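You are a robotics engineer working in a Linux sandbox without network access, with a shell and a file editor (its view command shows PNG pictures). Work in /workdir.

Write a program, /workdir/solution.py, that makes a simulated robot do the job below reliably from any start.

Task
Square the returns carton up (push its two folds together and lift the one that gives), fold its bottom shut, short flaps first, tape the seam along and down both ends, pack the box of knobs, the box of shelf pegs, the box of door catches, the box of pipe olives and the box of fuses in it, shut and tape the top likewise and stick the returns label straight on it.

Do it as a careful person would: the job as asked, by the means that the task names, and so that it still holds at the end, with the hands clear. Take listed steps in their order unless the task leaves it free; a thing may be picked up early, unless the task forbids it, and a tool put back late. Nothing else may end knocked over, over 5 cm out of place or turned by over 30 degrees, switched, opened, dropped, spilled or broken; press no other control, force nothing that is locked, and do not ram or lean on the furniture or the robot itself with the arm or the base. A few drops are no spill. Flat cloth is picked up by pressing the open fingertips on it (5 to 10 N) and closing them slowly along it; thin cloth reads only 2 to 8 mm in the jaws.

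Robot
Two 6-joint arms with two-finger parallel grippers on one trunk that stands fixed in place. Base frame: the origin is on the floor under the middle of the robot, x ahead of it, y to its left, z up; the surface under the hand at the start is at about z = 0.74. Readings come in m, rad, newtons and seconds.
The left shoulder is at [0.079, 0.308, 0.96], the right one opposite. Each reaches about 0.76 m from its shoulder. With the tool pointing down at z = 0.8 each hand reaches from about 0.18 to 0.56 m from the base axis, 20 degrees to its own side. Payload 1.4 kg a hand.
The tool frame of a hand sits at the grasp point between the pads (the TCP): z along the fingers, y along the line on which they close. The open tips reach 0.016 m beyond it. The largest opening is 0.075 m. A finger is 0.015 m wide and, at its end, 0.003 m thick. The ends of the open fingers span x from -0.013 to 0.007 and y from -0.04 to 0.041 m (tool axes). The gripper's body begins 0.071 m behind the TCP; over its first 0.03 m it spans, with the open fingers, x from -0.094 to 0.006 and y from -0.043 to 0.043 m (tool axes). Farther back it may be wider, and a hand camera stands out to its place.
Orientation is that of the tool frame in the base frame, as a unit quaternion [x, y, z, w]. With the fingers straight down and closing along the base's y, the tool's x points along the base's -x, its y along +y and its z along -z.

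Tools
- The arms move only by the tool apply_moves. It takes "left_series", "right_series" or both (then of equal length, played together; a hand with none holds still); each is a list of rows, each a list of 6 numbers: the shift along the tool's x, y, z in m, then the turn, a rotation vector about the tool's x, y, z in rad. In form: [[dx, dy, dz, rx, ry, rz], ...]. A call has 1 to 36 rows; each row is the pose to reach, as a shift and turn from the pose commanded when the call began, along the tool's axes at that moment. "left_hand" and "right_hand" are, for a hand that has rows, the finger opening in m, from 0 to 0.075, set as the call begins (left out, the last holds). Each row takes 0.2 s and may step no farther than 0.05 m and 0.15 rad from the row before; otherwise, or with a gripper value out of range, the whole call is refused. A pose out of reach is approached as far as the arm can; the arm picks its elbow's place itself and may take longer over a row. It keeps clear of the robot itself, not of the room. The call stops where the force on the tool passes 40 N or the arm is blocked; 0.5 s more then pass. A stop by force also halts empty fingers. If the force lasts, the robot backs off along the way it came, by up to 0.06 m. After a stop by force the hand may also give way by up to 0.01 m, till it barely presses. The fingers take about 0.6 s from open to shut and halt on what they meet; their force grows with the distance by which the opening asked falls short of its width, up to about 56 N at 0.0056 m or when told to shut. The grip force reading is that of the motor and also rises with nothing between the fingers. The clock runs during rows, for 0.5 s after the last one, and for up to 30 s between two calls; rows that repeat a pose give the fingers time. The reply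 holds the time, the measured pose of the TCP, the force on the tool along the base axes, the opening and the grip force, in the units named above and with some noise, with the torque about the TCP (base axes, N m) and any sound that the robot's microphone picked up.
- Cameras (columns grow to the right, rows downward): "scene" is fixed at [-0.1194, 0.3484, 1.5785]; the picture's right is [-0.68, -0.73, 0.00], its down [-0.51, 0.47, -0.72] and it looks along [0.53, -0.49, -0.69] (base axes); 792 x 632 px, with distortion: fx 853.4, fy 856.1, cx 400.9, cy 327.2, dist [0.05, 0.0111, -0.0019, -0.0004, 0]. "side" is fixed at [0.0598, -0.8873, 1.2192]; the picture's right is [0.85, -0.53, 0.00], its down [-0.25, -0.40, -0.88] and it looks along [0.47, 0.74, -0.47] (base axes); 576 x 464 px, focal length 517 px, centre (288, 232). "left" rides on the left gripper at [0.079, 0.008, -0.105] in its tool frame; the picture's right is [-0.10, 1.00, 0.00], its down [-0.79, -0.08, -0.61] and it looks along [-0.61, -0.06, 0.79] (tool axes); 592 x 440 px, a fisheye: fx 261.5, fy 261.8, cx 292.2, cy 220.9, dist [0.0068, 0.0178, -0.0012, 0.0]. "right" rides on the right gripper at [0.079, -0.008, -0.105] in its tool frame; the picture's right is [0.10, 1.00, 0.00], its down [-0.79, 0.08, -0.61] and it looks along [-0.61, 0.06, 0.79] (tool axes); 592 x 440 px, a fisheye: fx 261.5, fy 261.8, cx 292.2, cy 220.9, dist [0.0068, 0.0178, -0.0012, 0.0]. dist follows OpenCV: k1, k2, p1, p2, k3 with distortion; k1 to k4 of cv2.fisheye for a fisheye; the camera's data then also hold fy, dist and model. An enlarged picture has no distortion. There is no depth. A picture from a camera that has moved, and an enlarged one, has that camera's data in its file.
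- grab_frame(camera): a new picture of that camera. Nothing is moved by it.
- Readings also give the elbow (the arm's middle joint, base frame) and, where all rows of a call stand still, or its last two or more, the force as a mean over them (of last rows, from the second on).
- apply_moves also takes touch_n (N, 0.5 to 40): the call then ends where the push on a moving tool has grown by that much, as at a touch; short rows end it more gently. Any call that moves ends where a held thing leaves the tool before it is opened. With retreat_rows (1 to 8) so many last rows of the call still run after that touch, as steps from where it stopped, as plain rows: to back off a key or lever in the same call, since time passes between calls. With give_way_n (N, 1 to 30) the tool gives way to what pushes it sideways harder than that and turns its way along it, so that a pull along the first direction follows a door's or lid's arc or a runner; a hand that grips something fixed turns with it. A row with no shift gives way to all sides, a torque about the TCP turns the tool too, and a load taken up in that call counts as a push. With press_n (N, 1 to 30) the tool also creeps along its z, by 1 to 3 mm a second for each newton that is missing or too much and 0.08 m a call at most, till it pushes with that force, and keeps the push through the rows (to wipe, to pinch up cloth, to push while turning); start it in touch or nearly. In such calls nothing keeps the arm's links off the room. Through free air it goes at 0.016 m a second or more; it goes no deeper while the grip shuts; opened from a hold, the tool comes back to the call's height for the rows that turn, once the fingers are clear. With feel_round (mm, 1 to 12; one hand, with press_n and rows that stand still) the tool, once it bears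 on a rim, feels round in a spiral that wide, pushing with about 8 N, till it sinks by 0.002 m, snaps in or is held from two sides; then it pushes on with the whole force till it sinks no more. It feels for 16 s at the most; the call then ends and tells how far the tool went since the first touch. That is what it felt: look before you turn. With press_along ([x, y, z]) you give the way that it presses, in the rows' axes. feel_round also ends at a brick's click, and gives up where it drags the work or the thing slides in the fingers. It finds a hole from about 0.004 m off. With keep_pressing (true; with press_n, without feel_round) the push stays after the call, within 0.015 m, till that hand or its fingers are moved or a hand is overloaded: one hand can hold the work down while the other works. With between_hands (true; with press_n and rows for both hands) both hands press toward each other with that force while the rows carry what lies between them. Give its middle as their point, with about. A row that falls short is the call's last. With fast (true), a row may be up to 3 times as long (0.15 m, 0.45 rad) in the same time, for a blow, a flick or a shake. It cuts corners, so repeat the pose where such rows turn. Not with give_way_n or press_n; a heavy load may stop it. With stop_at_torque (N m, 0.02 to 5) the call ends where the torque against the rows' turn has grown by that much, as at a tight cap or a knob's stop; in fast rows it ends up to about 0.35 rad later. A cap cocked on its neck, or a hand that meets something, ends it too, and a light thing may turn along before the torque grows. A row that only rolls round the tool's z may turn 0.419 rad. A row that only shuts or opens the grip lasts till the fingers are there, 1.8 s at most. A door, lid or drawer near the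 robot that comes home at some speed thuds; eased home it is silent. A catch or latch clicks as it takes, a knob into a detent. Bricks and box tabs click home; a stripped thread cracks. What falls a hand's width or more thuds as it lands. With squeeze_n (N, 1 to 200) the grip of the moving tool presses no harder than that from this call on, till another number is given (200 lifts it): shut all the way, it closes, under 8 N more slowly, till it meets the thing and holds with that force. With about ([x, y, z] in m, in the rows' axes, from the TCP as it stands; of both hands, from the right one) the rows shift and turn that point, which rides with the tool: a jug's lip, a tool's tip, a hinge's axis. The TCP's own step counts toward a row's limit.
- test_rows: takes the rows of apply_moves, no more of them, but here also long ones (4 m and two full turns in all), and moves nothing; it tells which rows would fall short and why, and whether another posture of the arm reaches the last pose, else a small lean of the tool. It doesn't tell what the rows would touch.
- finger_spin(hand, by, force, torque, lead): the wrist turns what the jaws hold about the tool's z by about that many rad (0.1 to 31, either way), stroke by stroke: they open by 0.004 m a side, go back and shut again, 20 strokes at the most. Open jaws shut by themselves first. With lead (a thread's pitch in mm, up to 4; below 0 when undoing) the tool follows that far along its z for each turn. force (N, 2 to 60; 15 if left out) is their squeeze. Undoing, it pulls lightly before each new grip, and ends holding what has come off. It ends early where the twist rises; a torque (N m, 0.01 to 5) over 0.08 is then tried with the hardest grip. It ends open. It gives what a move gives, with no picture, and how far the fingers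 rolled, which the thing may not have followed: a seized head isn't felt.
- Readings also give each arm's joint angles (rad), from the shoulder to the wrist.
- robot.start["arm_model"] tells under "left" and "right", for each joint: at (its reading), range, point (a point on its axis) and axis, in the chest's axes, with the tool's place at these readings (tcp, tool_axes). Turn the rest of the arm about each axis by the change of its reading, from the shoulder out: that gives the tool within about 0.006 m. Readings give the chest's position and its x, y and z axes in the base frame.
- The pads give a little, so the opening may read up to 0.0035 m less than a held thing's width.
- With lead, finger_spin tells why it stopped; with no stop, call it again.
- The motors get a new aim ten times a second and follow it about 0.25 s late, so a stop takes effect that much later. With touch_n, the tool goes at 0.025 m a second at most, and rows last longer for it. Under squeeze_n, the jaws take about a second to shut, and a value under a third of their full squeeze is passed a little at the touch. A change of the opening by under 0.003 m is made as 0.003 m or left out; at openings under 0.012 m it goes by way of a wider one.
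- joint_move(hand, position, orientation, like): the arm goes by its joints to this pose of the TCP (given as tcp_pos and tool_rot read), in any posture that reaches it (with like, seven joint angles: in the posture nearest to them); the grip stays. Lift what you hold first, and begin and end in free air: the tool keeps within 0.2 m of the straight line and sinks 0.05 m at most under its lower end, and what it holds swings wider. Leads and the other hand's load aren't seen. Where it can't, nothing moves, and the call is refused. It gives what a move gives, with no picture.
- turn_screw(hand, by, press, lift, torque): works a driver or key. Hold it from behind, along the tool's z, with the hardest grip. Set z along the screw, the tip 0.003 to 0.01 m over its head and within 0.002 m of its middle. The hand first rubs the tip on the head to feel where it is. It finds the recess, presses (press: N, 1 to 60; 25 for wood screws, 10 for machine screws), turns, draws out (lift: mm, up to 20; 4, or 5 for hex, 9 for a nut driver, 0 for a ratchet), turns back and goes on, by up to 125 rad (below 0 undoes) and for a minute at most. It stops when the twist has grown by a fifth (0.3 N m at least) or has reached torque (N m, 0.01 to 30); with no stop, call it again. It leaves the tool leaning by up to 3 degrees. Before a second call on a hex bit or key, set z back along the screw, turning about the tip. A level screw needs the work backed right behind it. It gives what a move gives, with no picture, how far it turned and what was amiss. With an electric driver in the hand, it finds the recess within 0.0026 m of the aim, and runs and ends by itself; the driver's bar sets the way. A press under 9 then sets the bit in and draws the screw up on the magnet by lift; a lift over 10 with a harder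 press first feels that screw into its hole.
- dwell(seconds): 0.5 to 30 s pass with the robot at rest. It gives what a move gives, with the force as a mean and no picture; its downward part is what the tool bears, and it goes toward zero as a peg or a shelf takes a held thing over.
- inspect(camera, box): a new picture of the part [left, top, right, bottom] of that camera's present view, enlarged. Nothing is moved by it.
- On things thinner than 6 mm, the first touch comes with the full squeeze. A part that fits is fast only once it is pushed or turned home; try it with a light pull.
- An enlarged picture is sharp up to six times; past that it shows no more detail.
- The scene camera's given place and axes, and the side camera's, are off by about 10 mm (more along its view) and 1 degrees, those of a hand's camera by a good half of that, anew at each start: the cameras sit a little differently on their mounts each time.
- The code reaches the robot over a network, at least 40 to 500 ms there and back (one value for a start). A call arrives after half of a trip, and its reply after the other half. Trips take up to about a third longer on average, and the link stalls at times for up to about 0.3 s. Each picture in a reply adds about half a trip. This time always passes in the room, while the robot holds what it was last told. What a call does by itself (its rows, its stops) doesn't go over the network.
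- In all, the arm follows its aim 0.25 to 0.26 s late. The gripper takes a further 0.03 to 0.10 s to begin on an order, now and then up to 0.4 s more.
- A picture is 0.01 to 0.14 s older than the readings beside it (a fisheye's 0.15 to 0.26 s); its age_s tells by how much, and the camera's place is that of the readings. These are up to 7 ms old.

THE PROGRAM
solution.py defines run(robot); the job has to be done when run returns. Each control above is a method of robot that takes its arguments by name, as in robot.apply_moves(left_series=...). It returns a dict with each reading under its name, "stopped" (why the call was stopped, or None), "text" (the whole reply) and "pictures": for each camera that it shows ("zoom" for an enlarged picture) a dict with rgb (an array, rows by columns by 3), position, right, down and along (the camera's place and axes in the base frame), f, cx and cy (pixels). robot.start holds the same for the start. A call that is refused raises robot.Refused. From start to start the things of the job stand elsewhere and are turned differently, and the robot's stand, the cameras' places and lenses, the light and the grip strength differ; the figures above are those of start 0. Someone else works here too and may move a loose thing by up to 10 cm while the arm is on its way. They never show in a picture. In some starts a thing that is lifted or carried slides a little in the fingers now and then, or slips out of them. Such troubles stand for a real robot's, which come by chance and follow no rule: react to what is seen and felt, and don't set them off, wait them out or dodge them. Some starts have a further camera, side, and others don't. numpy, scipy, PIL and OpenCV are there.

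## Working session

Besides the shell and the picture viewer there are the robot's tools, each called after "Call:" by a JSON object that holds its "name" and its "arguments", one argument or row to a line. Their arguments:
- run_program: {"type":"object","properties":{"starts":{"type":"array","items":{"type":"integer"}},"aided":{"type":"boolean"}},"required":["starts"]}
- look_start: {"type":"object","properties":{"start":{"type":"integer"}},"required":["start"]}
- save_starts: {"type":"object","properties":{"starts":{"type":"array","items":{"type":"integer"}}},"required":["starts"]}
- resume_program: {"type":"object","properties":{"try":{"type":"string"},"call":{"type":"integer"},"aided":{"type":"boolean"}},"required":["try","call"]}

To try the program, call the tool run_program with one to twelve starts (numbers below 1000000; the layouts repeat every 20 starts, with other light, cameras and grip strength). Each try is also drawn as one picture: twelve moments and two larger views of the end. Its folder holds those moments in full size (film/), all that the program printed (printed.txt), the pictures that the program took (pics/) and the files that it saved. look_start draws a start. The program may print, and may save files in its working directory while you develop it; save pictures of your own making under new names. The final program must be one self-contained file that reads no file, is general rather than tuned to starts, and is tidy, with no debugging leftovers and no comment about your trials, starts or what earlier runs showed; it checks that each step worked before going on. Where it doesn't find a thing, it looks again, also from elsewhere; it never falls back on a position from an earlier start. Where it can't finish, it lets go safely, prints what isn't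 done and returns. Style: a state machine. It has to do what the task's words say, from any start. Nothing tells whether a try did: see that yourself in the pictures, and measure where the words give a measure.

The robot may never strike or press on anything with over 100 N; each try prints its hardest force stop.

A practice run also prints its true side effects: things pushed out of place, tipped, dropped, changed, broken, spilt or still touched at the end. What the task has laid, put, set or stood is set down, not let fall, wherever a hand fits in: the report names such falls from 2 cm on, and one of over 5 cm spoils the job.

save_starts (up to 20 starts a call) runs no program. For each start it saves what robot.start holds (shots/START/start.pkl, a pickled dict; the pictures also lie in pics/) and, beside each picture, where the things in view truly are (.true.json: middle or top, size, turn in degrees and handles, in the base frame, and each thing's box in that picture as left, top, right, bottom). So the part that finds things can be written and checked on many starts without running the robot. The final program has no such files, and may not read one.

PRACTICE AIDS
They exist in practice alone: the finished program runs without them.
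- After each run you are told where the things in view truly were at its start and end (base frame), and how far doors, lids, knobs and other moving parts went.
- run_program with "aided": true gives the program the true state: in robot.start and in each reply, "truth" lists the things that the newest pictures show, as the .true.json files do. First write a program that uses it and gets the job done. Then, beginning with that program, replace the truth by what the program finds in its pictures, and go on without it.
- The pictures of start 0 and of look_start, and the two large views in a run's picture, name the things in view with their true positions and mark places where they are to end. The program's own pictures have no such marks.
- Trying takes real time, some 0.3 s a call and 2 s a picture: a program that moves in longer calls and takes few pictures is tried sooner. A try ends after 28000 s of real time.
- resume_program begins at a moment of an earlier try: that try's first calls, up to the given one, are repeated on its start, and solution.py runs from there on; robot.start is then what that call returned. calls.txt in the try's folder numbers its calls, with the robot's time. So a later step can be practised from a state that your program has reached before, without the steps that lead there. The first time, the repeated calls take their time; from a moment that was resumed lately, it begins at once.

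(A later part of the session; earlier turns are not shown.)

```bash
cd /workdir && cat src/k_tape.py
```

```text
# ----------------------------------------------------------------------------
# Taping. The right hand draws the gun over the carton from its +x end to its -x end, the handle leading,
# while the left hand holds the flaps and the carton down.
# ----------------------------------------------------------------------------
AT_END, ON_TOP, DOWN_THE_END = END + ROLLER, LID + ROLLER, LID - 0.052
HOLDING, STEADYING, BRACED = vec(2, 0, -15), vec(0, -2.5, -13), vec(-2, -1.5, -14)


def handle_grip(place, lean, side, cant=0.0):
    """The tool in the gun's frame, leaning toward the roller and canted round the handle.
    Its camera is on the roller's side, or (-1) on the other."""
    R = rot(X, cant) @ axes(vec(np.sin(lean), 0, -np.cos(lean)), x=times(side, X))
    return pose(vec(place, HANDLE[1], 0.008 * np.abs(cant) - 0.002), R)


HANDLE_OPENING = 0.054
WORKING_GRIP = handle_grip(-0.19, rad(22), 1)


def gun_at(carton, x, z, tilt):
    """The gun with its roller at a place in the plane of the seam, its handle raised by some angle (degrees)."""
    ahead = vec(np.cos(rad(tilt)), 0, -np.sin(rad(tilt)))
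    side = vec(np.sin(rad(tilt)), 0, np.cos(rad(tilt)))
    return carton.T @ pose(vec(x, 0, z), columns(ahead, side, np.cross(ahead, side)))


def gun_way(first, last):
    """Places, tilts and pushes of the gun: up the first end, along the top, over the edge, down the other end,
    the cut, and away."""
    x = vec(AT_END, AT_END, 0.075, 0, ROLLER - END, -END, -AT_END - 0.012, -AT_END, -AT_END, -AT_END - 0.03)
    z = vec(DOWN_THE_END, LID, *[ON_TOP] * 3, ON_TOP + 0.008, ON_TOP, *[DOWN_THE_END] * 3)
    tilt = vec(first, first, first - 20, (first + last) / 2 - 10, last + 10, last, last, last, 60, 55)
    return x, z, tilt, vec((-6, -6, 0, 0, 0, 0, 0, 6, 5, 0), 0, (0, 0, -7, -7, -7, 0, 0, 0, 0, 0))


class Taping(Folding):
    def rate_handle(self, poses):
        """How well the right hand can come down on the lying gun in each of some poses."""
        return self.rate("right", chained(over(poses, 0.07), poses), HANDLE_OPENING, ("table", GUN), gripped=self.room["table"])

    def shift_gun(self, places, worth):
        """Takes the gun to the best of some places, or part of the way there: close over the table, or,
        if only a canted hand reaches it, along the table in a grip too light to roll it."""
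        def way(place, share):
            return between(gun.T @ pose(HANDLE), place @ pose(HANDLE), share) @ pose(-HANDLE)

        gun, arm, shares, stages = self.things[GUN], self.arms["right"], vec(1, 0.65, 0.35), vec(0.25, 0.5, 0.75)
        keep = np.argsort(-worth)[:150]
        places, worth = way(places[keep, None], shares).reshape(-1, 4, 4), (worth[keep, None] - 0.1 * (1 - shares)).ravel()
        room = self.room_at(gun, way(places[:, None], np.append(stages, 1)).reshape(-1, 4, 4), [GUN]).reshape(-1, 4).min(1)
        free = room > min(self.room_at(gun, gun.T[None], [GUN])[0] - 0.004, 0.004)
        places, worth = places[free], worth[free]
        place, lean, side, cant = choices((-0.195, -0.235, -0.275), rad([-34, -22, -10, 0, 10, 22, 34, 46]), (1, -1),
                                          rad([0, -12, -28, -42, -54, 12, 28, 42]))
        grips = handle_grip(place, lean, side, cant)
        picks = self.rate_handle(gun.T @ grips)
        picks[gaps_of(arm.balls(arm.linkage.inverse(gun.T @ grips[:, 0])[0], 0.02), [], gripped=gun.bounds()) < -0.008] = -1
        ease = 1.5 * np.minimum(picks, 0.016) + (0.2 * place - 0.04 * np.abs(cant) - 0.015 * np.abs(lean))[:, 0] + self.whim(len(picks))
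        plans = [(-1,)]
        for i in [i for i in np.argsort(-ease) if picks[i] > 0.003 and len(places)]:
            room = np.minimum(self.rate_handle(places[:, None] @ grips[i]),
                              self.rate("right", way(places[:, None], stages) @ grips[i], 0.02, ("table", GUN)))
            score = np.where(room > 0.003, ease[i] + np.minimum(room, 0.014) + worth + 1, -1)
            if score.max() > 0:
                plans.append((score.max(), i, np.argmax(score)))
            if len(plans) > 10:
                break
        _, i, k = plans[best(np.array([plan[0] for plan in plans]), "shift the gun")]
        note("  gun to", origin(places[k]).round(3), deg(yaw_of(axis(places[k], 0))).round(), worth[k].round(3), picks[i].round(3), place[i], deg(lean[i]), side[i], deg(cant[i]))  # DEV
        dragged = abs(cant[i, 0]) > rad(20)
        self.grasp("right", GUN, grips[i, 0], HANDLE_OPENING, squeeze=18 if dragged else None)
        gun = self.things[GUN]
        poses = way(places[k], np.linspace(0, 1, 9)) @ grips[i, 0]
        if dragged:
            arm.weight = 0.0
            self.move({"right": Path(poses, 2 * unit(origin(poses[-1]) - origin(poses[0])), NOWHERE)}, speed=0.06, turn=0.35, hold=1)
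        else:
            self.move({"right": raised(poses, 0.012)}, speed=0.08, turn=0.5, hold=1)
        self.leave("right", places[k], HANDLE_OPENING)

    def gun_places(self, reach, turns):
        """Free places for the gun round the one where it was found, and how far they are from that."""
        line = np.linspace(-reach, reach, 15 if reach > 0.03 else 5)
        dx, dy, turn = choices(line, line, turns)
        middle = self.taken_from.get(GUN, self.things[GUN].T) @ pose(GUN_MIDDLE)
        places = (shifted(middle, vec(dx, dy, 0)) @ pose(R=rot(Z, turn)) @ pose(-GUN_MIDDLE))[:, 0]
        zone = [block(site, LENGTH + 0.3, WIDTH + 0.15, 0.3) for site in (self.bottom_site, self.top_site) if reach > 0.03]
        free = self.room_at(self.things[GUN], places, [GUN], zone) > 0.015
        return places[free], (np.hypot(dx, dy) + 0.08 * np.abs(turn))[free, 0]

    def resting_places(self):
        """Places where the gun can be taken and laid down in the working grip."""
        places, far = self.gun_places(0.22, rad(np.arange(0, 101, 10)))
        room = self.rate_handle(places[:, None] @ WORKING_GRIP)
        return places[room > 0.008], (np.minimum(room, 0.018) - 0.1 * far)[room > 0.008]

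    def take_gun(self):
        for _ in range(4):
            if self.rate_handle(self.things[GUN].T @ WORKING_GRIP[None, None])[0] < 0.004:
                self.shift_gun(*self.resting_places())
        self.pick("right", GUN, WORKING_GRIP, HANDLE_OPENING)

    def lay_gun(self):
        places, worth = self.resting_places()
        self.put("right", places[best(worth + 1, "lay the gun down")], HANDLE_OPENING)

    def stow_gun(self):
        """Puts the gun back as it was found."""
        for _ in range(5):
            distance, angle = gap(self.things[GUN].T @ pose(GUN_MIDDLE), self.taken_from[GUN] @ pose(GUN_MIDDLE))
            if distance < 0.026 and angle < rad(14):
                return
            places, far = self.gun_places(0.014, rad([-8, -4, 0, 4, 8]))
            self.shift_gun(places, -0.6 * far)
        raise Trouble("the gun isn't back in its place")

    def plan_taping(self, carton):
        """The gun's tilts at the two ends, and the left hand's holds: across the seam, beside it, and behind the gun.
        The last has to be near the middle, or the gun would spin the carton round it."""
        shut, right, left = carton.folded(range(4), SHUT), self.arms["right"], self.arms["left"]
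        balls = Gun().balls()
        held = np.column_stack([at(inv(WORKING_GRIP), balls[:, :3]), balls[:, 3]])
        first, last = choices((95, 100, 105, 110), (20, 25, 30, 35))
        x, z, tilt, push = gun_way(first[:, 0], last[:, 0])
        poses = gun_at(carton, x, z, tilt) @ WORKING_GRIP
        wrench = Path(poses, np.tile(along(carton.T, push), (len(poses), 1)), origin(inv(WORKING_GRIP))).wrench.reshape(len(poses), -1, 6)
        room = self.rate("right", poses, 0.02, ["carton", GUN], touched=shut.blocks(), held=held, wrench=wrench)
        k = int(np.argmax(np.minimum(room, 0.015) - 0.0002 * (np.abs(first - 105) + np.abs(last - 30))[:, 0]))
        postures = right.bearing(poses[k], wrench[k])
        (middles, radii), (commanded, _) = (right.linkage.balls(Q, 0.02, held) for Q in postures)

        def hold(poses, width, force, stages, cost, **exempt):
            """The robot keeps the arms apart as they are commanded, which is well ahead of where they press."""
            other = middles[stages].reshape(-1, 3), np.tile(radii, len(middles[stages]))
            wrench = np.append(along(carton.T, force), NOWHERE)
            room = np.minimum(self.rate("left", chained(raised(poses, 0.073), poses), width, ["carton", GUN], other=other, **exempt),
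                              self.rate("left", poses, width, list(self.room), wrench=wrench))
            told = left.bearing(poses[:, 0], wrench)[1]
            strain = left.strain(poses[:, 0], told)
            room, fine = np.minimum(room, 0.13 - 0.11 * strain), room > -0.01
            told_other = commanded[stages, :FINGERS.stop].reshape(-1, 3), np.tile(radii[:FINGERS.stop], len(middles[stages]))
            for Q in (told[fine], left.linkage.inverse(raised(poses[fine, 0], 0.035))[0]):
                P, sizes = left.balls(Q)
                room[fine] = np.minimum(room[fine], off_balls(P[:, :BODY.start], sizes[:BODY.start], *told_other) - 0.023)
            i = int(np.argmax(2 * np.minimum(room, 0.016) - 0.014 * strain - cost[:, 0] + self.whim(len(cost))))
            return room[i], inv(carton.T) @ poses[i, 0]

        x, lean, tip, turn, face = choices((-0.01, -0.03, -0.05, -0.07), rad(np.arange(0, 46, 5)), rad([-8, 0, 8]), rad([-15, 0, 15]), (0, math.pi))
        across = hold(carton.T @ tip_at(vec(x, 0, LID), rot(X, tip) @ aimed(turn, lean, face)), OPEN, 1.2 * HOLDING, slice(3),
                      0.05 * np.abs(x + 0.03) + 0.02 * np.abs(tip) + 0.015 * np.abs(turn), gripped=shut.blocks())
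        x, yaw, lean, roll = choices((-0.1, -0.08, -0.06, -0.04, -0.02), rad(np.arange(-130, -19, 10)),
                                     rad(np.arange(30, 73, 7)), rad(np.arange(-180, 180, 30)))
        beside = hold(tip_at(at(carton.T, vec(x, 0.064, LID)), aimed(yaw, lean, roll)), 0, STEADYING, slice(2, 7),
                      0.1 * np.abs(x + 0.04), touched=shut.blocks())
        x, y, yaw, lean, roll = choices((-0.07, -0.05, -0.03), (0.012, 0.03, 0.048), rad(np.arange(-140, -59, 10)),
                                        rad(np.arange(35, 71, 7)), rad(np.arange(-180, 180, 30)))
        behind = hold(tip_at(at(carton.T, vec(x, y, LID)), aimed(yaw, lean, roll)), 0, BRACED, slice(6, None),
                      0.15 * np.abs(x + 0.03) + 0.4 * y, touched=shut.blocks())
        rooms, holds = zip(across, beside, behind)
        note("  taping", first[k], last[k], room[k].round(3), *(f"| {r:.3f} {at(T, TIP)[:2].round(3)} {axis(T, 2).round(2)}" for r, T in zip(rooms, holds)))  # DEV
        return min(room[k], *rooms), (first[k, 0], last[k, 0]), holds

    def hold_flaps(self, hold):
        """Presses both long flaps down with the open left hand, then narrows it to the seam."""
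        self.travel({"left": raised(self.carton.T @ hold, 0.072)}, {"left": OPEN}, margin=0.015)
        self.confirm_carton(["left"])
        T, push = self.carton.T @ hold, along(self.carton.T, HOLDING)
        self.move({"left": raised(T, 0.066)})
        self.settle("left")
        self.move({"left": Path(raised(T, vec(0.045, 0.02, 0)), times(vec(0.13, 0.67, 1.2), push))}, speed=0.06)
        if self.off_course("left")[2] > 0.018:
            raise Trouble("the flaps haven't gone down")
        self.eyes.expect(self.carton.folded(range(4), SHUT), carton_doubt(0.006, 0.04, 0.03, dict.fromkeys(LONG, 0.05)))
        self.watch(["left"])
        aside = abs(at(inv(self.carton.T) @ self.arms["left"].now, TIP)[1])
        note("  hold aside", round(aside, 4))  # DEV
        if aside > 0.016:
            raise Trouble("the left hand has slid off the seam")
        self.move({"left": Path(T, push)}, grip={"left": 0.028 + 1.6 * aside}, hold=3)
        self.eyes.expect(self.carton.folded(range(4), SHUT), carton_doubt(0.004, 0.03, 0.02))

    def gauge_gun(self):
        """Looks at the gun in the hand, for where its roller is."""
        name, grip, width = self.holding["right"]
        tool = self.arms["right"].now
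        gun = HeldGun(tool, grip)
        views = self.views(corners(gun.bounds()))
        for view in views:
            view.screen = view.screen[:-len(self.arms["right"].held)]
        fit = self.eyes.refine(gun, views, vec(0.003, 0.001, 0.003, 0.01, 0.05, 0.01), self.screens(), starts=(30, 4, 1))
        self.show("gauge", views, fit)  # DEV
        note("  roller in hand off by", (1000 * at(inv(gun.T), origin(fit.thing.T))).round(1))  # DEV
        if fit.share > 0.4:
            self.holding["right"] = name, inv(fit.thing.T) @ tool, width

    def roller(self):
        """Where the gun's roller is, in the carton's frame."""
        p = origin(inv(self.carton.T) @ self.arms["right"].now @ inv(self.holding["right"][1]))
        note("    roller", (1000 * p).round(), self.heard.count("rip"), "snap" in self.heard)  # DEV
        return p

    def draw(self, x, z, tilt, push=NOWHERE, speed=0.04, lead=NOWHERE, brace=None, hold=0):
        """Takes the roller through some places with some push, and has the left hand change its own to brace."""
        grip = self.holding["right"][1]
        poses = shifted(gun_at(self.carton, np.atleast_1d(x), z, np.asarray(tilt, float)) @ grip, along(self.carton.T, lead))
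        paths = {"right": Path(poses, along(self.carton.T, push), origin(inv(grip)))}
        if brace is not None:
            paths["left"] = Path(self.arms["left"].goal, along(self.carton.T, brace))
        self.move(paths, speed, 0.45, hold=hold)
        self.check_hold("right")

    def roll_end(self, end, start, stop, tilt, brace):
        """Rolls up or down an end of the carton; again, if the roller slips over the edge or too little tape
        is heard to come off. Gives the roller's distance along the carton."""
        for attempt, force in enumerate((6, 6.5, 7)):
            self.heard = []
            self.draw(end * (AT_END + 0.012), start, tilt, speed=0.06)
            self.settle("right")
            self.draw(end * (AT_END - 0.006), start, tilt)
            x, lead = self.roller()[0], NOWHERE
            for share in (0.5, 1):
                self.draw(x, start, tilt, -end * share * force * X, 0.08, lead, brace)
                there = self.roller()
                lead = -min(2 * max(there[2] - start, 0), 0.025) * Z
                if abs(there[0] - x) > 0.02:
                    start -= 0.005 * (start > stop)
                    break
            else:
                self.draw(x, stop, tilt, -end * force * X, lead=lead * (start < stop), hold=1)
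                there = self.roller()
                if abs(there[0] - x) < 0.02 and (self.heard.count("rip") >= 2 or attempt):
                    return x
            clear = there[2] + 0.012 * (there[2] > LID)
            self.draw(vec(there[0], end * (AT_END + 0.012)), clear, tilt, speed=0.08)
            self.eyes.loosen(carton_doubt(0.005, 0.05))
            self.watch(["left"])
        raise Trouble("the roller doesn't stay on the carton's end")

    def roll_top(self, start, places, z, tilts, lead=NOWHERE):
        """Presses the roller on the seam, rolls it from place to place, steering by where it has got to,
        and eases it off."""
        self.draw(start, z, np.interp(start, *tilts), vec(-1, 0, -8), 0.08, lead * Y, hold=1)
        for x in places:
            self.draw(x, z, np.interp(x, *tilts), -7.5 * Z, 0.05, lead)
            there = self.roller()
            lead = np.clip(lead + (vec(x, 0, 0) - there) * (0.8, 0.6, 0), -0.02, 0.02)
            if abs(there[0] - x) > 0.045 or abs(there[1]) > 0.03 or there[2] < z - 0.025:
                raise Trouble("the roller has left the seam")
        self.draw(there[0], z, np.interp(x, *tilts), speed=0.08)
        return lead

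    def start_strip(self, first, on_top):
        """Tapes up the first end and over the edge. Gives the roller's height on the top, and its lead there."""
        self.gauge_gun()
        self.watch()
        x = self.roll_end(1, DOWN_THE_END, LID - 0.012, first, HOLDING + 0.5 * X)
        self.draw(x, self.roller()[2], first, speed=0.08, brace=HOLDING - X)
        self.heard = []
        self.draw(vec(x + 0.004, x, END - 0.012), vec(LID, LID + 0.026, LID + 0.022), first - vec(0, 5, 10), speed=0.06)
        self.settle("right")
        self.draw(END - 0.012, ON_TOP - 0.006, first - 10)
        z = min(self.roller()[2], ON_TOP - 0.002)
        lead = self.roll_top(END - 0.012, (0.085, 0.062), z, on_top)
        if "rip" not in self.heard:
            raise Trouble("no tape comes off on the seam")
        return z, lead

    def tape(self):
        """One strip: up the first end, along the seam, down the other end, and the cut."""
        if "right" not in self.holding:
            self.watch()
            if self.tries[self.state] % 2 == 0 or self.plan_taping(self.carton)[0] < 0.002:
                self.centre()
            self.take_gun()
        score, (first, last), (across, beside, behind) = self.plan_taping(self.carton)
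        best(np.array([score + 0.006]), "tape the carton where it stands")
        xs, zs, tilts, _ = gun_way(first, last)
        self.approach("right", gun_at(self.carton, xs[:3] + vec(0.035, 0, 0), zs[:3], tilts[:3]) @ WORKING_GRIP, margin=0.018)
        unheld, on_top = self.carton, (xs[4:0:-1], tilts[4:0:-1])
        try:
            self.hold_flaps(across)
            z, lead = self.start_strip(first, on_top)
        except Trouble:
            self.eyes.expect(unheld.placed(self.carton.T), carton_doubt(0.004, 0.03))
            raise
        self.shift_hold(beside)
        self.roll_top(self.roller()[0] + 0.005, (0.025, -0.015, -0.055, -0.085, -0.1, xs[4]), z, on_top, lead)
        self.draw(xs[5:7], z + vec(0.008, 0), last, speed=0.06)
        self.shift_hold(behind)
        x = self.roll_end(-1, z - 0.023, DOWN_THE_END, last, BRACED)
        self.cut(x)
        self.draw(x - vec(0, 0.03), DOWN_THE_END, 55, speed=0.08, brace=STEADYING)
        self.lift_left()
        self.stand_back(["left"])
        self.draw(x - 0.035, LID + 0.04, 55, speed=0.12)
        self.lay_gun()

    def lift_left(self):
        T = self.arms["left"].now
        self.move({"left": chained(T, raised(T, 0.055))}, speed=0.12)

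    def shift_hold(self, hold):
        """Takes the left hand off the carton and presses it down elsewhere with a fingertip."""
        self.lift_left()
        self.travel({"left": raised(self.carton.T @ hold, 0.035)}, {"left": 0}, margin=0.012)
        self.eyes.loosen(carton_doubt(0.004, 0.04, flaps=dict.fromkeys(LONG, 0.06)))
        self.watch(["left"])
        T = self.carton.T @ hold
        self.move({"left": Path(chained(raised(T, 0.02), T, T), times(vec(0, 0, 1), along(self.carton.T, STEADYING)))}, speed=0.08)

    def cut(self, x):
        """Tilts the gun against the end till its blade is heard to part the tape."""
        self.heard = []
        for tilt, force in ((45, 4), (56, 5), (66, 6), (75, 6)):
            there = self.roller()[0]
            if "snap" in self.heard:
                return
            if there > x + 0.03:
                raise Trouble("the roller has slipped off the carton's end")
            self.draw(there, DOWN_THE_END, tilt, force * X, speed=0.05)

    def taped_share(self, line, hand, normal):
        """How much of a line on the carton shows tape: it has another colour than the card beside it, or a glare."""
        P = at(self.carton.T, line[:, None, None] + times([(-0.01, -0.014, -0.037, -0.046), (0.01, 0.014, 0.037, 0.046)], Y) + 0.002 * normal)
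        self.face(hand, P[::4, 0, 0], along(self.carton.T, normal), 0.7)
        view = self.eyes.take(hand)
        tones, seen = view.sample(P, self.carton.blocks())
        more = tones[:, :, :2].mean(2) - tones[:, :, 2:].mean(2)
        more[..., 0] = 0.5 * np.maximum(more[..., 0], 0)
        seen = seen.all(2)
        shown = (norm(more) * seen).sum(1) > 0.1 * seen.sum(1)
        note("  tape", "".join("?" if not s.any() else str(int(np.clip(30 * m[s].mean(), 0, 9))) for m, s in zip(norm(more), seen)))  # DEV
        im = view.rgb.copy(); [cv2.circle(im, tuple(p.round().astype(int).tolist()), 1, (0, 255, 0), -1) for p in view.project(P[::3]).reshape(-1, 2)]; cv2.imwrite(f"see/{self.calls():04d}_tape.jpg", im[:, :, ::-1])  # DEV
        return shown[seen.any(1)].mean() if seen.any() else 0.0

    def check_tape(self):
        self.eyes.loosen(carton_doubt(0.006, 0.05, flaps=dict.fromkeys(LONG, 0.04)))
        self.watch()
        if self.least(LONG) < 70:
            return False
        self.eyes.carton = self.carton.folded(range(4), SHUT)
        down = LID - np.arange(0.006, 0.034, 0.003)
        return (self.taped_share(vec(np.arange(0.006 - END, END - 0.005, 0.004), 0, LID), "right", Z) > 0.92
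                and self.taped_share(vec(END, 0, down), "right", X) > 0.75
                and self.taped_share(vec(-END, 0, down), "left", -X) > 0.75)
```

```bash
cd /workdir && cat src/g_bench.py src/m_job.py
```

```text
# ----------------------------------------------------------------------------
# What all steps share: looking, making way, picking up and putting down.
# ----------------------------------------------------------------------------
SURE = 0.66


class Moved(Trouble):
    """A thing is not where it was when the step was planned."""


def best(score, why, least=0.0):
    """The index of the best of some choices, if that is good enough."""
    k = int(np.argmax(score))
    note(f"  plan {why}: {score[k]:.4f} ({int((score > least).sum())} of {len(score)})")  # DEV
    if score[k] < least:
        raise Trouble(f"the arms can't {why}")
    return k


def hovering(T, by=0.06):
    """A tool drawn off its work, half up and half back."""
    return shifted(T, times(by, unit(Z - axis(T, 2))))


def over(T, by):
    """The same, but in the plane of the jaws."""
    up = Z - times(axis(T, 1) @ Z, axis(T, 1))
    return shifted(T, times(by, unit(up - axis(T, 2))))


def gazes(target, distances):
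    """Tool poses from which a hand's camera has a point in plain sight, beside the fingers."""
    azimuth, height, roll, far = choices(rad(np.arange(0, 360, 20)), rad([28, 42, 56, 70, 84]),
                                         rad(np.arange(0, 360, 30)), distances)
    ray = aimed(azimuth, math.pi / 2 - height, roll)
    return pose(target - times(far, ray[..., 2]), ray @ rot(X, rad(-22))) @ inv(HAND_CAMERA)


def downward(Q, poses):
    """The worth of looking from above."""
    return 3 * along(poses @ HAND_CAMERA, rot(X, rad(22))[:, 2]) @ -Z


class Bench(Motion):
    """The robot at its bench, and what it knows of the things there."""

    def __init__(self, robot):
        super().__init__(robot)
        self.things = {}
        self.holding = {}
        self.taken_from = {}

    @property
    def carton(self):
        return self.eyes.carton

    def whim(self, shape):
        """A little chance for the scores of some choices, so that a step that failed is tried another way."""
        tries = self.tries[self.state]
        return 0.002 * min(tries, 3) * np.random.default_rng(tries).random(shape)

    def enter(self, name, thing):
        """Notes where a thing lies."""
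        self.things[name] = thing
        self.room[name] = thing.bounds()

    def screens(self, *but):
        """What may hide a thing from a camera."""
        return self.blocks((*FIXTURES, "card", "unseen", *but))

    def swept(self, hand, poses, width=0.0):
        """The balls of an arm in all of some poses."""
        middles, radii = self.arms[hand].balls(self.arms[hand].linkage.inverse(poses.reshape(-1, 4, 4))[0], width)
        return middles.reshape(-1, 3), np.tile(radii, len(middles))

    def vantage(self, hand, target, other, distances=(0.3, 0.38, 0.46), worth=None, solid=()):
        """A pose near the present one from which to look at a point, clear of the other arm's balls.
        Where there is none, the hand's parking pose."""
        arm = self.arms[hand]
        poses = gazes(target, distances)
        room = self.rate(hand, poses, arm.width, solid=solid, held=arm.held, other=other)
        poses, room = poses[room > 0.01, 0], room[room > 0.01]
        if not len(poses):
            return PARKED[hand]
        Q = arm.linkage.inverse(poses)[0]
        score = 60 * np.minimum(room, 0.03) - 0.5 * joint_distance(Q, arm.joints) + 0.8 * axis(poses, 2) @ -Z
        score += 3 * np.minimum(SIDE[hand] * (origin(poses)[:, 1] - target[1]), 0.2)
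        return poses[np.argmax(score + (worth(Q, poses) if worth else 0))]

    def approach(self, hand, poses, width=None, margin=0.025, sweep=()):
        """Takes a hand to the first of some poses. Before that, the other arm gets out of the way of all
        of them, and of the blocks that the work will sweep through."""
        arm, idle, poses = self.arms[hand], self.arms[OTHER[hand]], poses.reshape(-1, 4, 4)
        widest, sweep = max(arm.width, width or 0), [(T, half + 0.02) for T, half in sweep]
        way = self.way(hand, poses[0], widest, None, margin / 2)
        middles, radii = self.swept(hand, poses if way is None else chained(arm.linkage.forward(way[::-3]), poses), widest)
        if gaps_of(idle.balls(), [*self.blocks(FIXTURES), *sweep], other=(middles, radii + 0.015)) < 0.01:
            aside = self.vantage(idle.hand, origin(self.carton.T), (middles, radii + 0.02), solid=sweep)
            blocked = self.ways({idle.hand: aside}, {idle.hand: idle.width}, margin) is None
            self.travel(PARKED if blocked else {idle.hand: aside})
        self.travel({hand: poses[0]}, None if width is None else {hand: width}, margin)

    def retreat(self, hands):
        """Draws some hands off their work, each the way that is the freest."""
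        paths = {}
        for arm in map(self.arms.get, hands):
            T, home = arm.goal, unit((SHOULDER[arm.hand] - origin(arm.goal)) * (1, 1, 0))
            ways = chained(hovering(T), backed(T, 0.05), raised(T, 0.06), shifted(T, 0.04 * (Z + home)), raised(T, 0.02))[:, None]
            paths[arm.hand] = ways[np.argmax(np.minimum(self.rate(arm.hand, ways, arm.width, held=arm.held), 0.02))]
        if paths:
            self.move(paths, speed=0.12)

    def make_way(self, hand, blocks):
        """Parks an arm if it is in one of some blocks."""
        if gaps_of(self.arms[hand].balls(), blocks) < 0:
            self.travel({hand: PARKED[hand]})

    def face(self, hand, points, normal, least):
        """Takes a hand's camera to where it sees some points of a surface, near enough to its normal (a cosine)."""
        def worth(Q, poses):
            eyes = origin(poses @ HAND_CAMERA)
            return 10 * (np.minimum(unit(eyes - middle) @ normal, least) - screened(eyes[:, None], points, self.carton.blocks()).mean(1))

        middle = points.mean(0)
        self.travel({hand: self.vantage(hand, middle, self.arms[OTHER[hand]].balls(), (0.22, 0.28, 0.36), worth)})

    def stand_back(self, hands=HANDS):
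        """Takes hands to where they see the carton."""
        def worth(Q, poses):
            """The arm is not to hide the carton from the scene camera."""
            middles, radii = self.arms[hand].balls(Q)
            return -2.5 * behind(origin(self.eyes.fixed["scene"].T), points, middles, radii).mean(-1)

        target, points, goals = origin(self.carton.T), corners(self.carton.blocks()[1::3] + self.carton.blocks()[::3]), {}
        for hand in hands:
            other = OTHER[hand]
            balls = self.swept(other, goals[other], OPEN) if other in goals else self.arms[other].balls()
            goals[hand] = self.vantage(hand, target, balls, worth=worth)
        self.travel(goals)

    def views(self, P, hands=HANDS):
        """New views of some points, from the fixed cameras and from the hands that face them."""
        views = [self.eyes.take(name, P) for name in self.eyes.fixed]
        for arm in map(self.arms.get, hands):
            rays = unit(at(inv(arm.linkage.camera(arm.joints)), P))
            if np.mean((rays[:, 2] > 0.55) & (rays[:, 1] < 0.3)) > 0.15:
                views.append(self.eyes.take(arm.hand))
        return views

    def shapes(self):
        """The shapes that the carton may have come to."""
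        return [self.carton]

    def watch(self, hands=HANDS):
        """Looks at the carton. Where it isn't as expected, searches for it, also in other shapes."""
        views, others = self.views(corners(self.carton.blocks()), hands), self.screens("carton")
        fit = self.eyes.fit(views, others)
        self.show("watch", views, fit)  # DEV
        if fit.share < 0.68:
            views = [self.eyes.take(name) for name in self.eyes.fixed] + [view for view in views if view.camera in HANDS]
            fit = self.seek(views, others, self.shapes(), fit)
        fit = self.unfold(views, others, fit)
        if fit.share < 0.5 or fit.count < 40:
            raise Trouble("the carton isn't seen")
        self.eyes.believe(fit)
        for view, T in zip(views, fit.cameras):
            view.T = T
        self.views_seen = views

    def seek(self, views, others, shapes, fit):
        """The best fit of the carton in any of some shapes, anywhere near."""
        loose = carton_doubt(0.01, 0.06, 0.1, dict.fromkeys(range(4), 0.15), height=0.003)
        known = self.eyes.carton, self.eyes.cov.copy()
        for shape, reach, turn in [(shape, 0.14, 36) for shape in shapes] + [(shapes[0], 0.2, 88)]:
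            if turn > 36 and fit.share > 0.6:
                break
            for guess in search(views[-3:], shape, reach, rad(np.arange(-turn, turn + 1, 4)), 3):
                self.eyes.expect(guess, loose)
                trial = self.eyes.fit(views, others, starts=(16, 4))
                if trial.evidence > fit.evidence + 10:
                    fit, known = trial, (guess, self.eyes.cov.copy())
            if fit.share > 0.85:
                break
        self.eyes.carton, self.eyes.cov = known
        self.show("seek", views, fit)  # DEV
        return fit

    def unfold(self, views, others, fit):
        """A better fit, where one of the upper flaps stands otherwise than it was thought to."""
        met, carton = np.concatenate(fit.met), fit.thing
        for side in range(4):
            own = met[fit.part == 3 * side + 1]
            if len(own) < 6 or np.mean(own > 0.3) > 0.45:
                continue
            angles = rad(np.arange(-20, 116, 4))
            scores = [sum(evidence(Outline(view, carton.folded([side], angle), others).met(1.5)) for view in views)
                      for angle in angles]
            carton = carton.folded([side], angles[int(np.argmax(scores))])
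        if max(abs(angle - fit.thing.flaps[key]) for key, angle in carton.flaps.items()) < rad(6):
            return fit
        known = self.eyes.carton, self.eyes.cov.copy()
        self.eyes.expect(carton, carton_doubt(0.004, 0.03, 0.03, dict.fromkeys(range(4), 0.06), height=0.002))
        trial = self.eyes.fit(views, others, starts=(8, 1))
        self.show("unfold", views, trial)  # DEV
        if trial.evidence > fit.evidence + 5:
            return trial
        self.eyes.carton, self.eyes.cov = known
        return fit

    def confirm_carton(self, hands=HANDS):
        """Looks at the carton once more before touching it."""
        before = self.carton.T
        self.eyes.loosen(carton_doubt(0.003, 0.015, 0.005))
        self.watch(hands)
        distance, angle = gap(before, self.carton.T)
        if distance > 0.02 or angle > 0.15:
            raise Moved("the carton has moved")

    def find(self, name):
        """Searches the table for a thing, from one place after another."""
        thing, hunch = self.things[name], None
        middle = at(thing.T, thing.heart)
        self.room.pop(name, None)
        for reach, offset in ((0.15, NOWHERE), (0.2, 0.05 * X), (0.7, 0.15 * Y), (0.7, -0.15 * Y), (0.7, 0.1 * X)):
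            target = at(hunch.T, hunch.heart) if hunch else middle + offset
            hand = "left" if target[1] > -0.1 else "right"
            self.make_way(OTHER[hand], [block(pose(target + 0.2 * Z), 0.2, 0.2, 0.4)])
            self.travel({hand: self.vantage(hand, target, self.arms[OTHER[hand]].balls(), (0.24, 0.3, 0.38), downward)})
            views = [self.eyes.take(camera) for camera in (*self.eyes.fixed, hand)]
            spans = [np.clip(middle[i] + vec(-reach, reach), *limits) for i, limits in enumerate(self.table)]
            found, merit = self.eyes.locate(thing.postures(), views, *spans, self.screens())
            self.show("find " + name, views, self.eyes.last)  # DEV
            usual = found and np.array_equal(found.size, thing.postures()[0].size)
            if usual and merit > SURE or found and hunch and gap(found.T, hunch.T)[0] < 0.012:
                return self.enter(name, found)
            hunch = found
        self.room[name] = thing.bounds()
        raise Trouble(f"the {name} can't be found")

    def confirm(self, name, hand):
        """Looks at a thing from close by, before it is touched or after it has been put down."""
        thing = self.things[name]
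        views = self.views(corners(thing.bounds()), [hand])
        fit = self.eyes.refine(thing, views, doubt(0.005, 0.1, 0.003), self.screens(name), starts=(30, 4, 1))
        self.show("confirm " + name, views, fit)  # DEV
        if fit.merit > 0.58:
            self.enter(name, fit.thing.placed(level(fit.thing.T, origin(thing.T)[2])))
        else:
            self.find(name)
        distance, angle = gap(thing.T, self.things[name].T)
        return distance < 0.02 and angle < 0.3

    def grasp(self, hand, name, grip, opening, skew=0.0, squeeze=None):
        """Grips a thing with the tool at a pose in the thing's frame; a skewed grip turns it into line."""
        def place():
            return self.things[name].T @ pose(R=rot(Z, skew)) @ grip

        self.approach(hand, chained(over(place(), 0.07), place()), opening)
        arm = self.arms[hand]
        if not self.confirm(name, hand) or arm.linkage.inverse(over(place(), vec(0.04, 0)))[1].min() < 0:
            raise Moved(f"the {name} isn't where it was thought to be")
        thing = self.things[name]
        self.taken_from.setdefault(name, thing.T)
        self.move({hand: over(place(), 0.04)})
        self.settle(hand)
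        self.move({hand: place()}, speed=0.07)
        self.settle(hand)
        off = self.off_course(hand)
        if off[2] > 0.008 or abs(off @ axis(arm.goal, 1)) > 0.01 or norm(off) > 0.016:
            self.move({hand: over(place(), 0.05)})
            raise Trouble(f"the {hand} hand doesn't get down round the {name}")
        self.grip({hand: 0}, squeeze_n=squeeze or thing.squeeze)
        across, size = np.abs(axis(grip, 1)), 2 * thing.bounds()[0][1]
        if not size[np.argmax(across)] - 0.008 < arm.width < across @ size + 0.008:
            raise Trouble(f"the {hand} hand has missed the {name}")
        balls = thing.balls()
        arm.take(thing.weight, at(inv(grip), thing.middle), np.column_stack([at(inv(grip), balls[:, :3]), balls[:, 3]]))
        self.holding[hand] = name, grip, arm.width
        del self.room[name]

    def pick(self, hand, name, grip, opening, skew=0.0):
        self.grasp(hand, name, grip, opening, skew)
        self.move({hand: over(self.arms[hand].goal, 0.05)})
        self.check_hold(hand)

    def check_hold(self, hand):
        name, _, width = self.holding[hand]
        if self.arms[hand].width < width - 0.008:
            raise Slipped(f"the {name} has left the {hand} hand")

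    def release(self, hand, place, opening):
        """Opens the hand where the thing that it holds has come to rest."""
        name = self.holding.pop(hand)[0]
        self.arms[hand].let_go()
        self.grip({hand: opening})
        self.enter(name, self.things[name].placed(place))

    def put(self, hand, place, opening):
        """Carries what a hand holds to a place on the table and leaves it there."""
        T = place @ self.holding[hand][1]
        self.approach(hand, chained(over(T, 0.05), T), margin=0.018)
        self.check_hold(hand)
        self.move({hand: chained(raised(T, 0.02), raised(T, 0.008))})
        self.leave(hand, place, opening)

    def leave(self, hand, place, opening):
        name, grip, _ = self.holding[hand]
        self.move({hand: raised(place @ grip, -0.003)}, speed=0.04)
        self.release(hand, place, opening)
        self.move({hand: over(place @ grip, vec(0.03, 0.07))}, speed=0.15, hold=1)
        self.confirm(name, hand)

    def room_at(self, thing, places, but=(), also=()):
        """How far a thing would be from everything else at some places; below zero also where it overhangs."""
        P = at(places[:, None], spread(thing.placed(pose()).bounds()))
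        foot, (low, high) = P[:, -25:, :2], np.transpose(self.table)
        room = np.minimum(foot - low, high - foot).min((1, 2)) - 0.005
        on = room > 0
        room[on] = off_blocks(P[on], [*self.blocks((*FIXTURES, *but)), *also]).min(1)
        return room


# ----------------------------------------------------------------------------
# The job.
# ----------------------------------------------------------------------------
class State(enum.IntEnum):
    (SURVEY, CLEAR, SQUARE, STAND, BOTTOM_SHORT, BOTTOM_LONG, BOTTOM_TAPE, TURN, PACK,
     TOP_SHORT, TOP_LONG, TOP_TAPE, STOW, PEEL, LAY, PRESS, DONE) = range(17)


AIMS = ("find the things", "make room for the carton", "square the carton up", "stand it on end",
        "fold the bottom's short flaps", "fold the bottom's long flaps", "tape the bottom", "turn the carton over",
        "pack the boxes", "fold the top's short flaps", "fold the top's long flaps", "tape the top",
        "put the tape gun back", "peel the label off", "lay it on the carton", "press it on")
TRIES = 5


class Job(Labelling):
    """Each state's step returns the state to go to, or None for the next one. A step that meets trouble is
    backed out of and tried again from what is seen then."""

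    def __init__(self, robot):
        super().__init__(robot)
        self.state = State.SURVEY
        self.tries = dict.fromkeys(State, 0)
        self.packed = {}
        self.label_is, self.label_plan = "fed", None

    @property
    def site(self):
        return self.top_site if self.state >= State.TURN else self.bottom_site

    def steps(self):
        return {State.SURVEY: self.survey, State.CLEAR: self.clear, State.SQUARE: self.square, State.STAND: self.stand,
                State.BOTTOM_SHORT: self.fold_short, State.BOTTOM_LONG: self.fold_long, State.BOTTOM_TAPE: self.seal,
                State.TURN: self.turn, State.PACK: self.pack_next,
                State.TOP_SHORT: self.fold_short, State.TOP_LONG: self.fold_long, State.TOP_TAPE: self.seal,
                State.STOW: self.stow_gun, State.PEEL: self.peel_label, State.LAY: self.lay_label, State.PRESS: self.press_label}

    def run(self):
        while self.state is not State.DONE:
            if self.checkpoint(): return  # DEV
            try:
                self.state = self.steps()[self.state]() or State(self.state + 1)
            except (Trouble, self.robot.Refused) as trouble:
                print(f"While trying to {AIMS[self.state]}: {trouble}.")
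                note("!!! TROUBLE", self.state.name, trouble)  # DEV
                self.tries[self.state] += 1
                self.recover()
                if self.tries[self.state] >= TRIES:
                    return print("Not done:", "; ".join(AIMS[self.state:]) + ".")
                self.state = self.fall_back()
        self.checkpoint()  # DEV
        print("The carton is packed, taped and labelled.")

    def fall_back(self):
        """The state that suits the carton as it is seen after some trouble."""
        if self.state in (State.SQUARE, State.STAND) and self.carton.corner < rad(45):
            return State.CLEAR
        if self.state in (State.STAND, State.BOTTOM_SHORT, State.BOTTOM_LONG):
            return max(self.state, State.BOTTOM_SHORT) if self.on_end() else State.STAND
        if self.state >= State.PEEL:
            return {"fed": State.PEEL, "held": State.LAY, "laid": State.PRESS}[self.label_is]
        return self.state

    def clear(self):
        self.bottom_site, self.top_site = self.choose_site(BOTTOM_SITES, 0.16), self.choose_site(TOP_SITES, 0.1)
        self.make_room(self.keep_out(), open_carton(self.top_site))

    def seal(self):
        self.tape()
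        if not self.check_tape():
            if self.tries[self.state] < 2:
                raise Trouble("the tape has gaps")
            print("The tape may still have gaps.")

    def turn(self):
        if self.least(LONG) > 70:
            self.eyes.expect(self.carton.folded(range(4), SHUT).upended(), carton_doubt(0.003, 0.015))
        if not self.on_end():
            self.turn_over()
        if not self.on_end():
            raise Trouble("the carton isn't upright")

    def pack_next(self):
        waiting = [name for name in BOXES if name not in self.packed]
        if waiting:
            self.centre()
            self.pack(waiting[0])
            return State.PACK

    def recover(self):
        """Takes the load off both hands, sets down what they hold, stands back and looks."""
        for step in (self.ease_off, self.set_down, self.look_again):
            try:
                step()
            except (Trouble, self.robot.Refused) as trouble:
                note("!!! in recovery", step.__name__, trouble)  # DEV
                print(f"While backing off: {trouble}.")

    def ease_off(self):
        self.move({hand: arm.now for hand, arm in self.arms.items()})
        empty = [hand for hand in HANDS if hand not in self.holding and not (hand == "left" and self.label_is == "held")]
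        self.grip({hand: max(self.arms[hand].width, 0.03) for hand in empty if self.arms[hand].width > 0.0009} or {"left": self.arms["left"].width})
        self.retreat([hand for hand, arm in self.arms.items() if gaps_of(arm.balls(), self.blocks()) < 0.02])

    def set_down(self):
        """Puts back what is still between the fingers, and looks for what isn't."""
        for hand, (name, grip, width) in list(self.holding.items()):
            arm = self.arms[hand]
            self.grip({hand: 0}, hold=5)
            if arm.width > 0.012:
                self.holding[hand] = name, grip, arm.width
                self.put(hand, self.things[name].T, min(OPEN, width + 0.028))
            else:
                del self.holding[hand]
                arm.let_go()
                self.things[name] = self.things[name].placed(level(arm.now @ inv(grip), origin(self.things[name].T)[2]))
                self.find(name)

    def look_again(self):
        if self.state is not State.SURVEY:
            self.eyes.loosen(carton_doubt(0.008, 0.06, 0.04, dict.fromkeys(range(4), 0.1)))
            self.stand_back()
            self.watch()


def run(robot):
    Job(robot).run()
```

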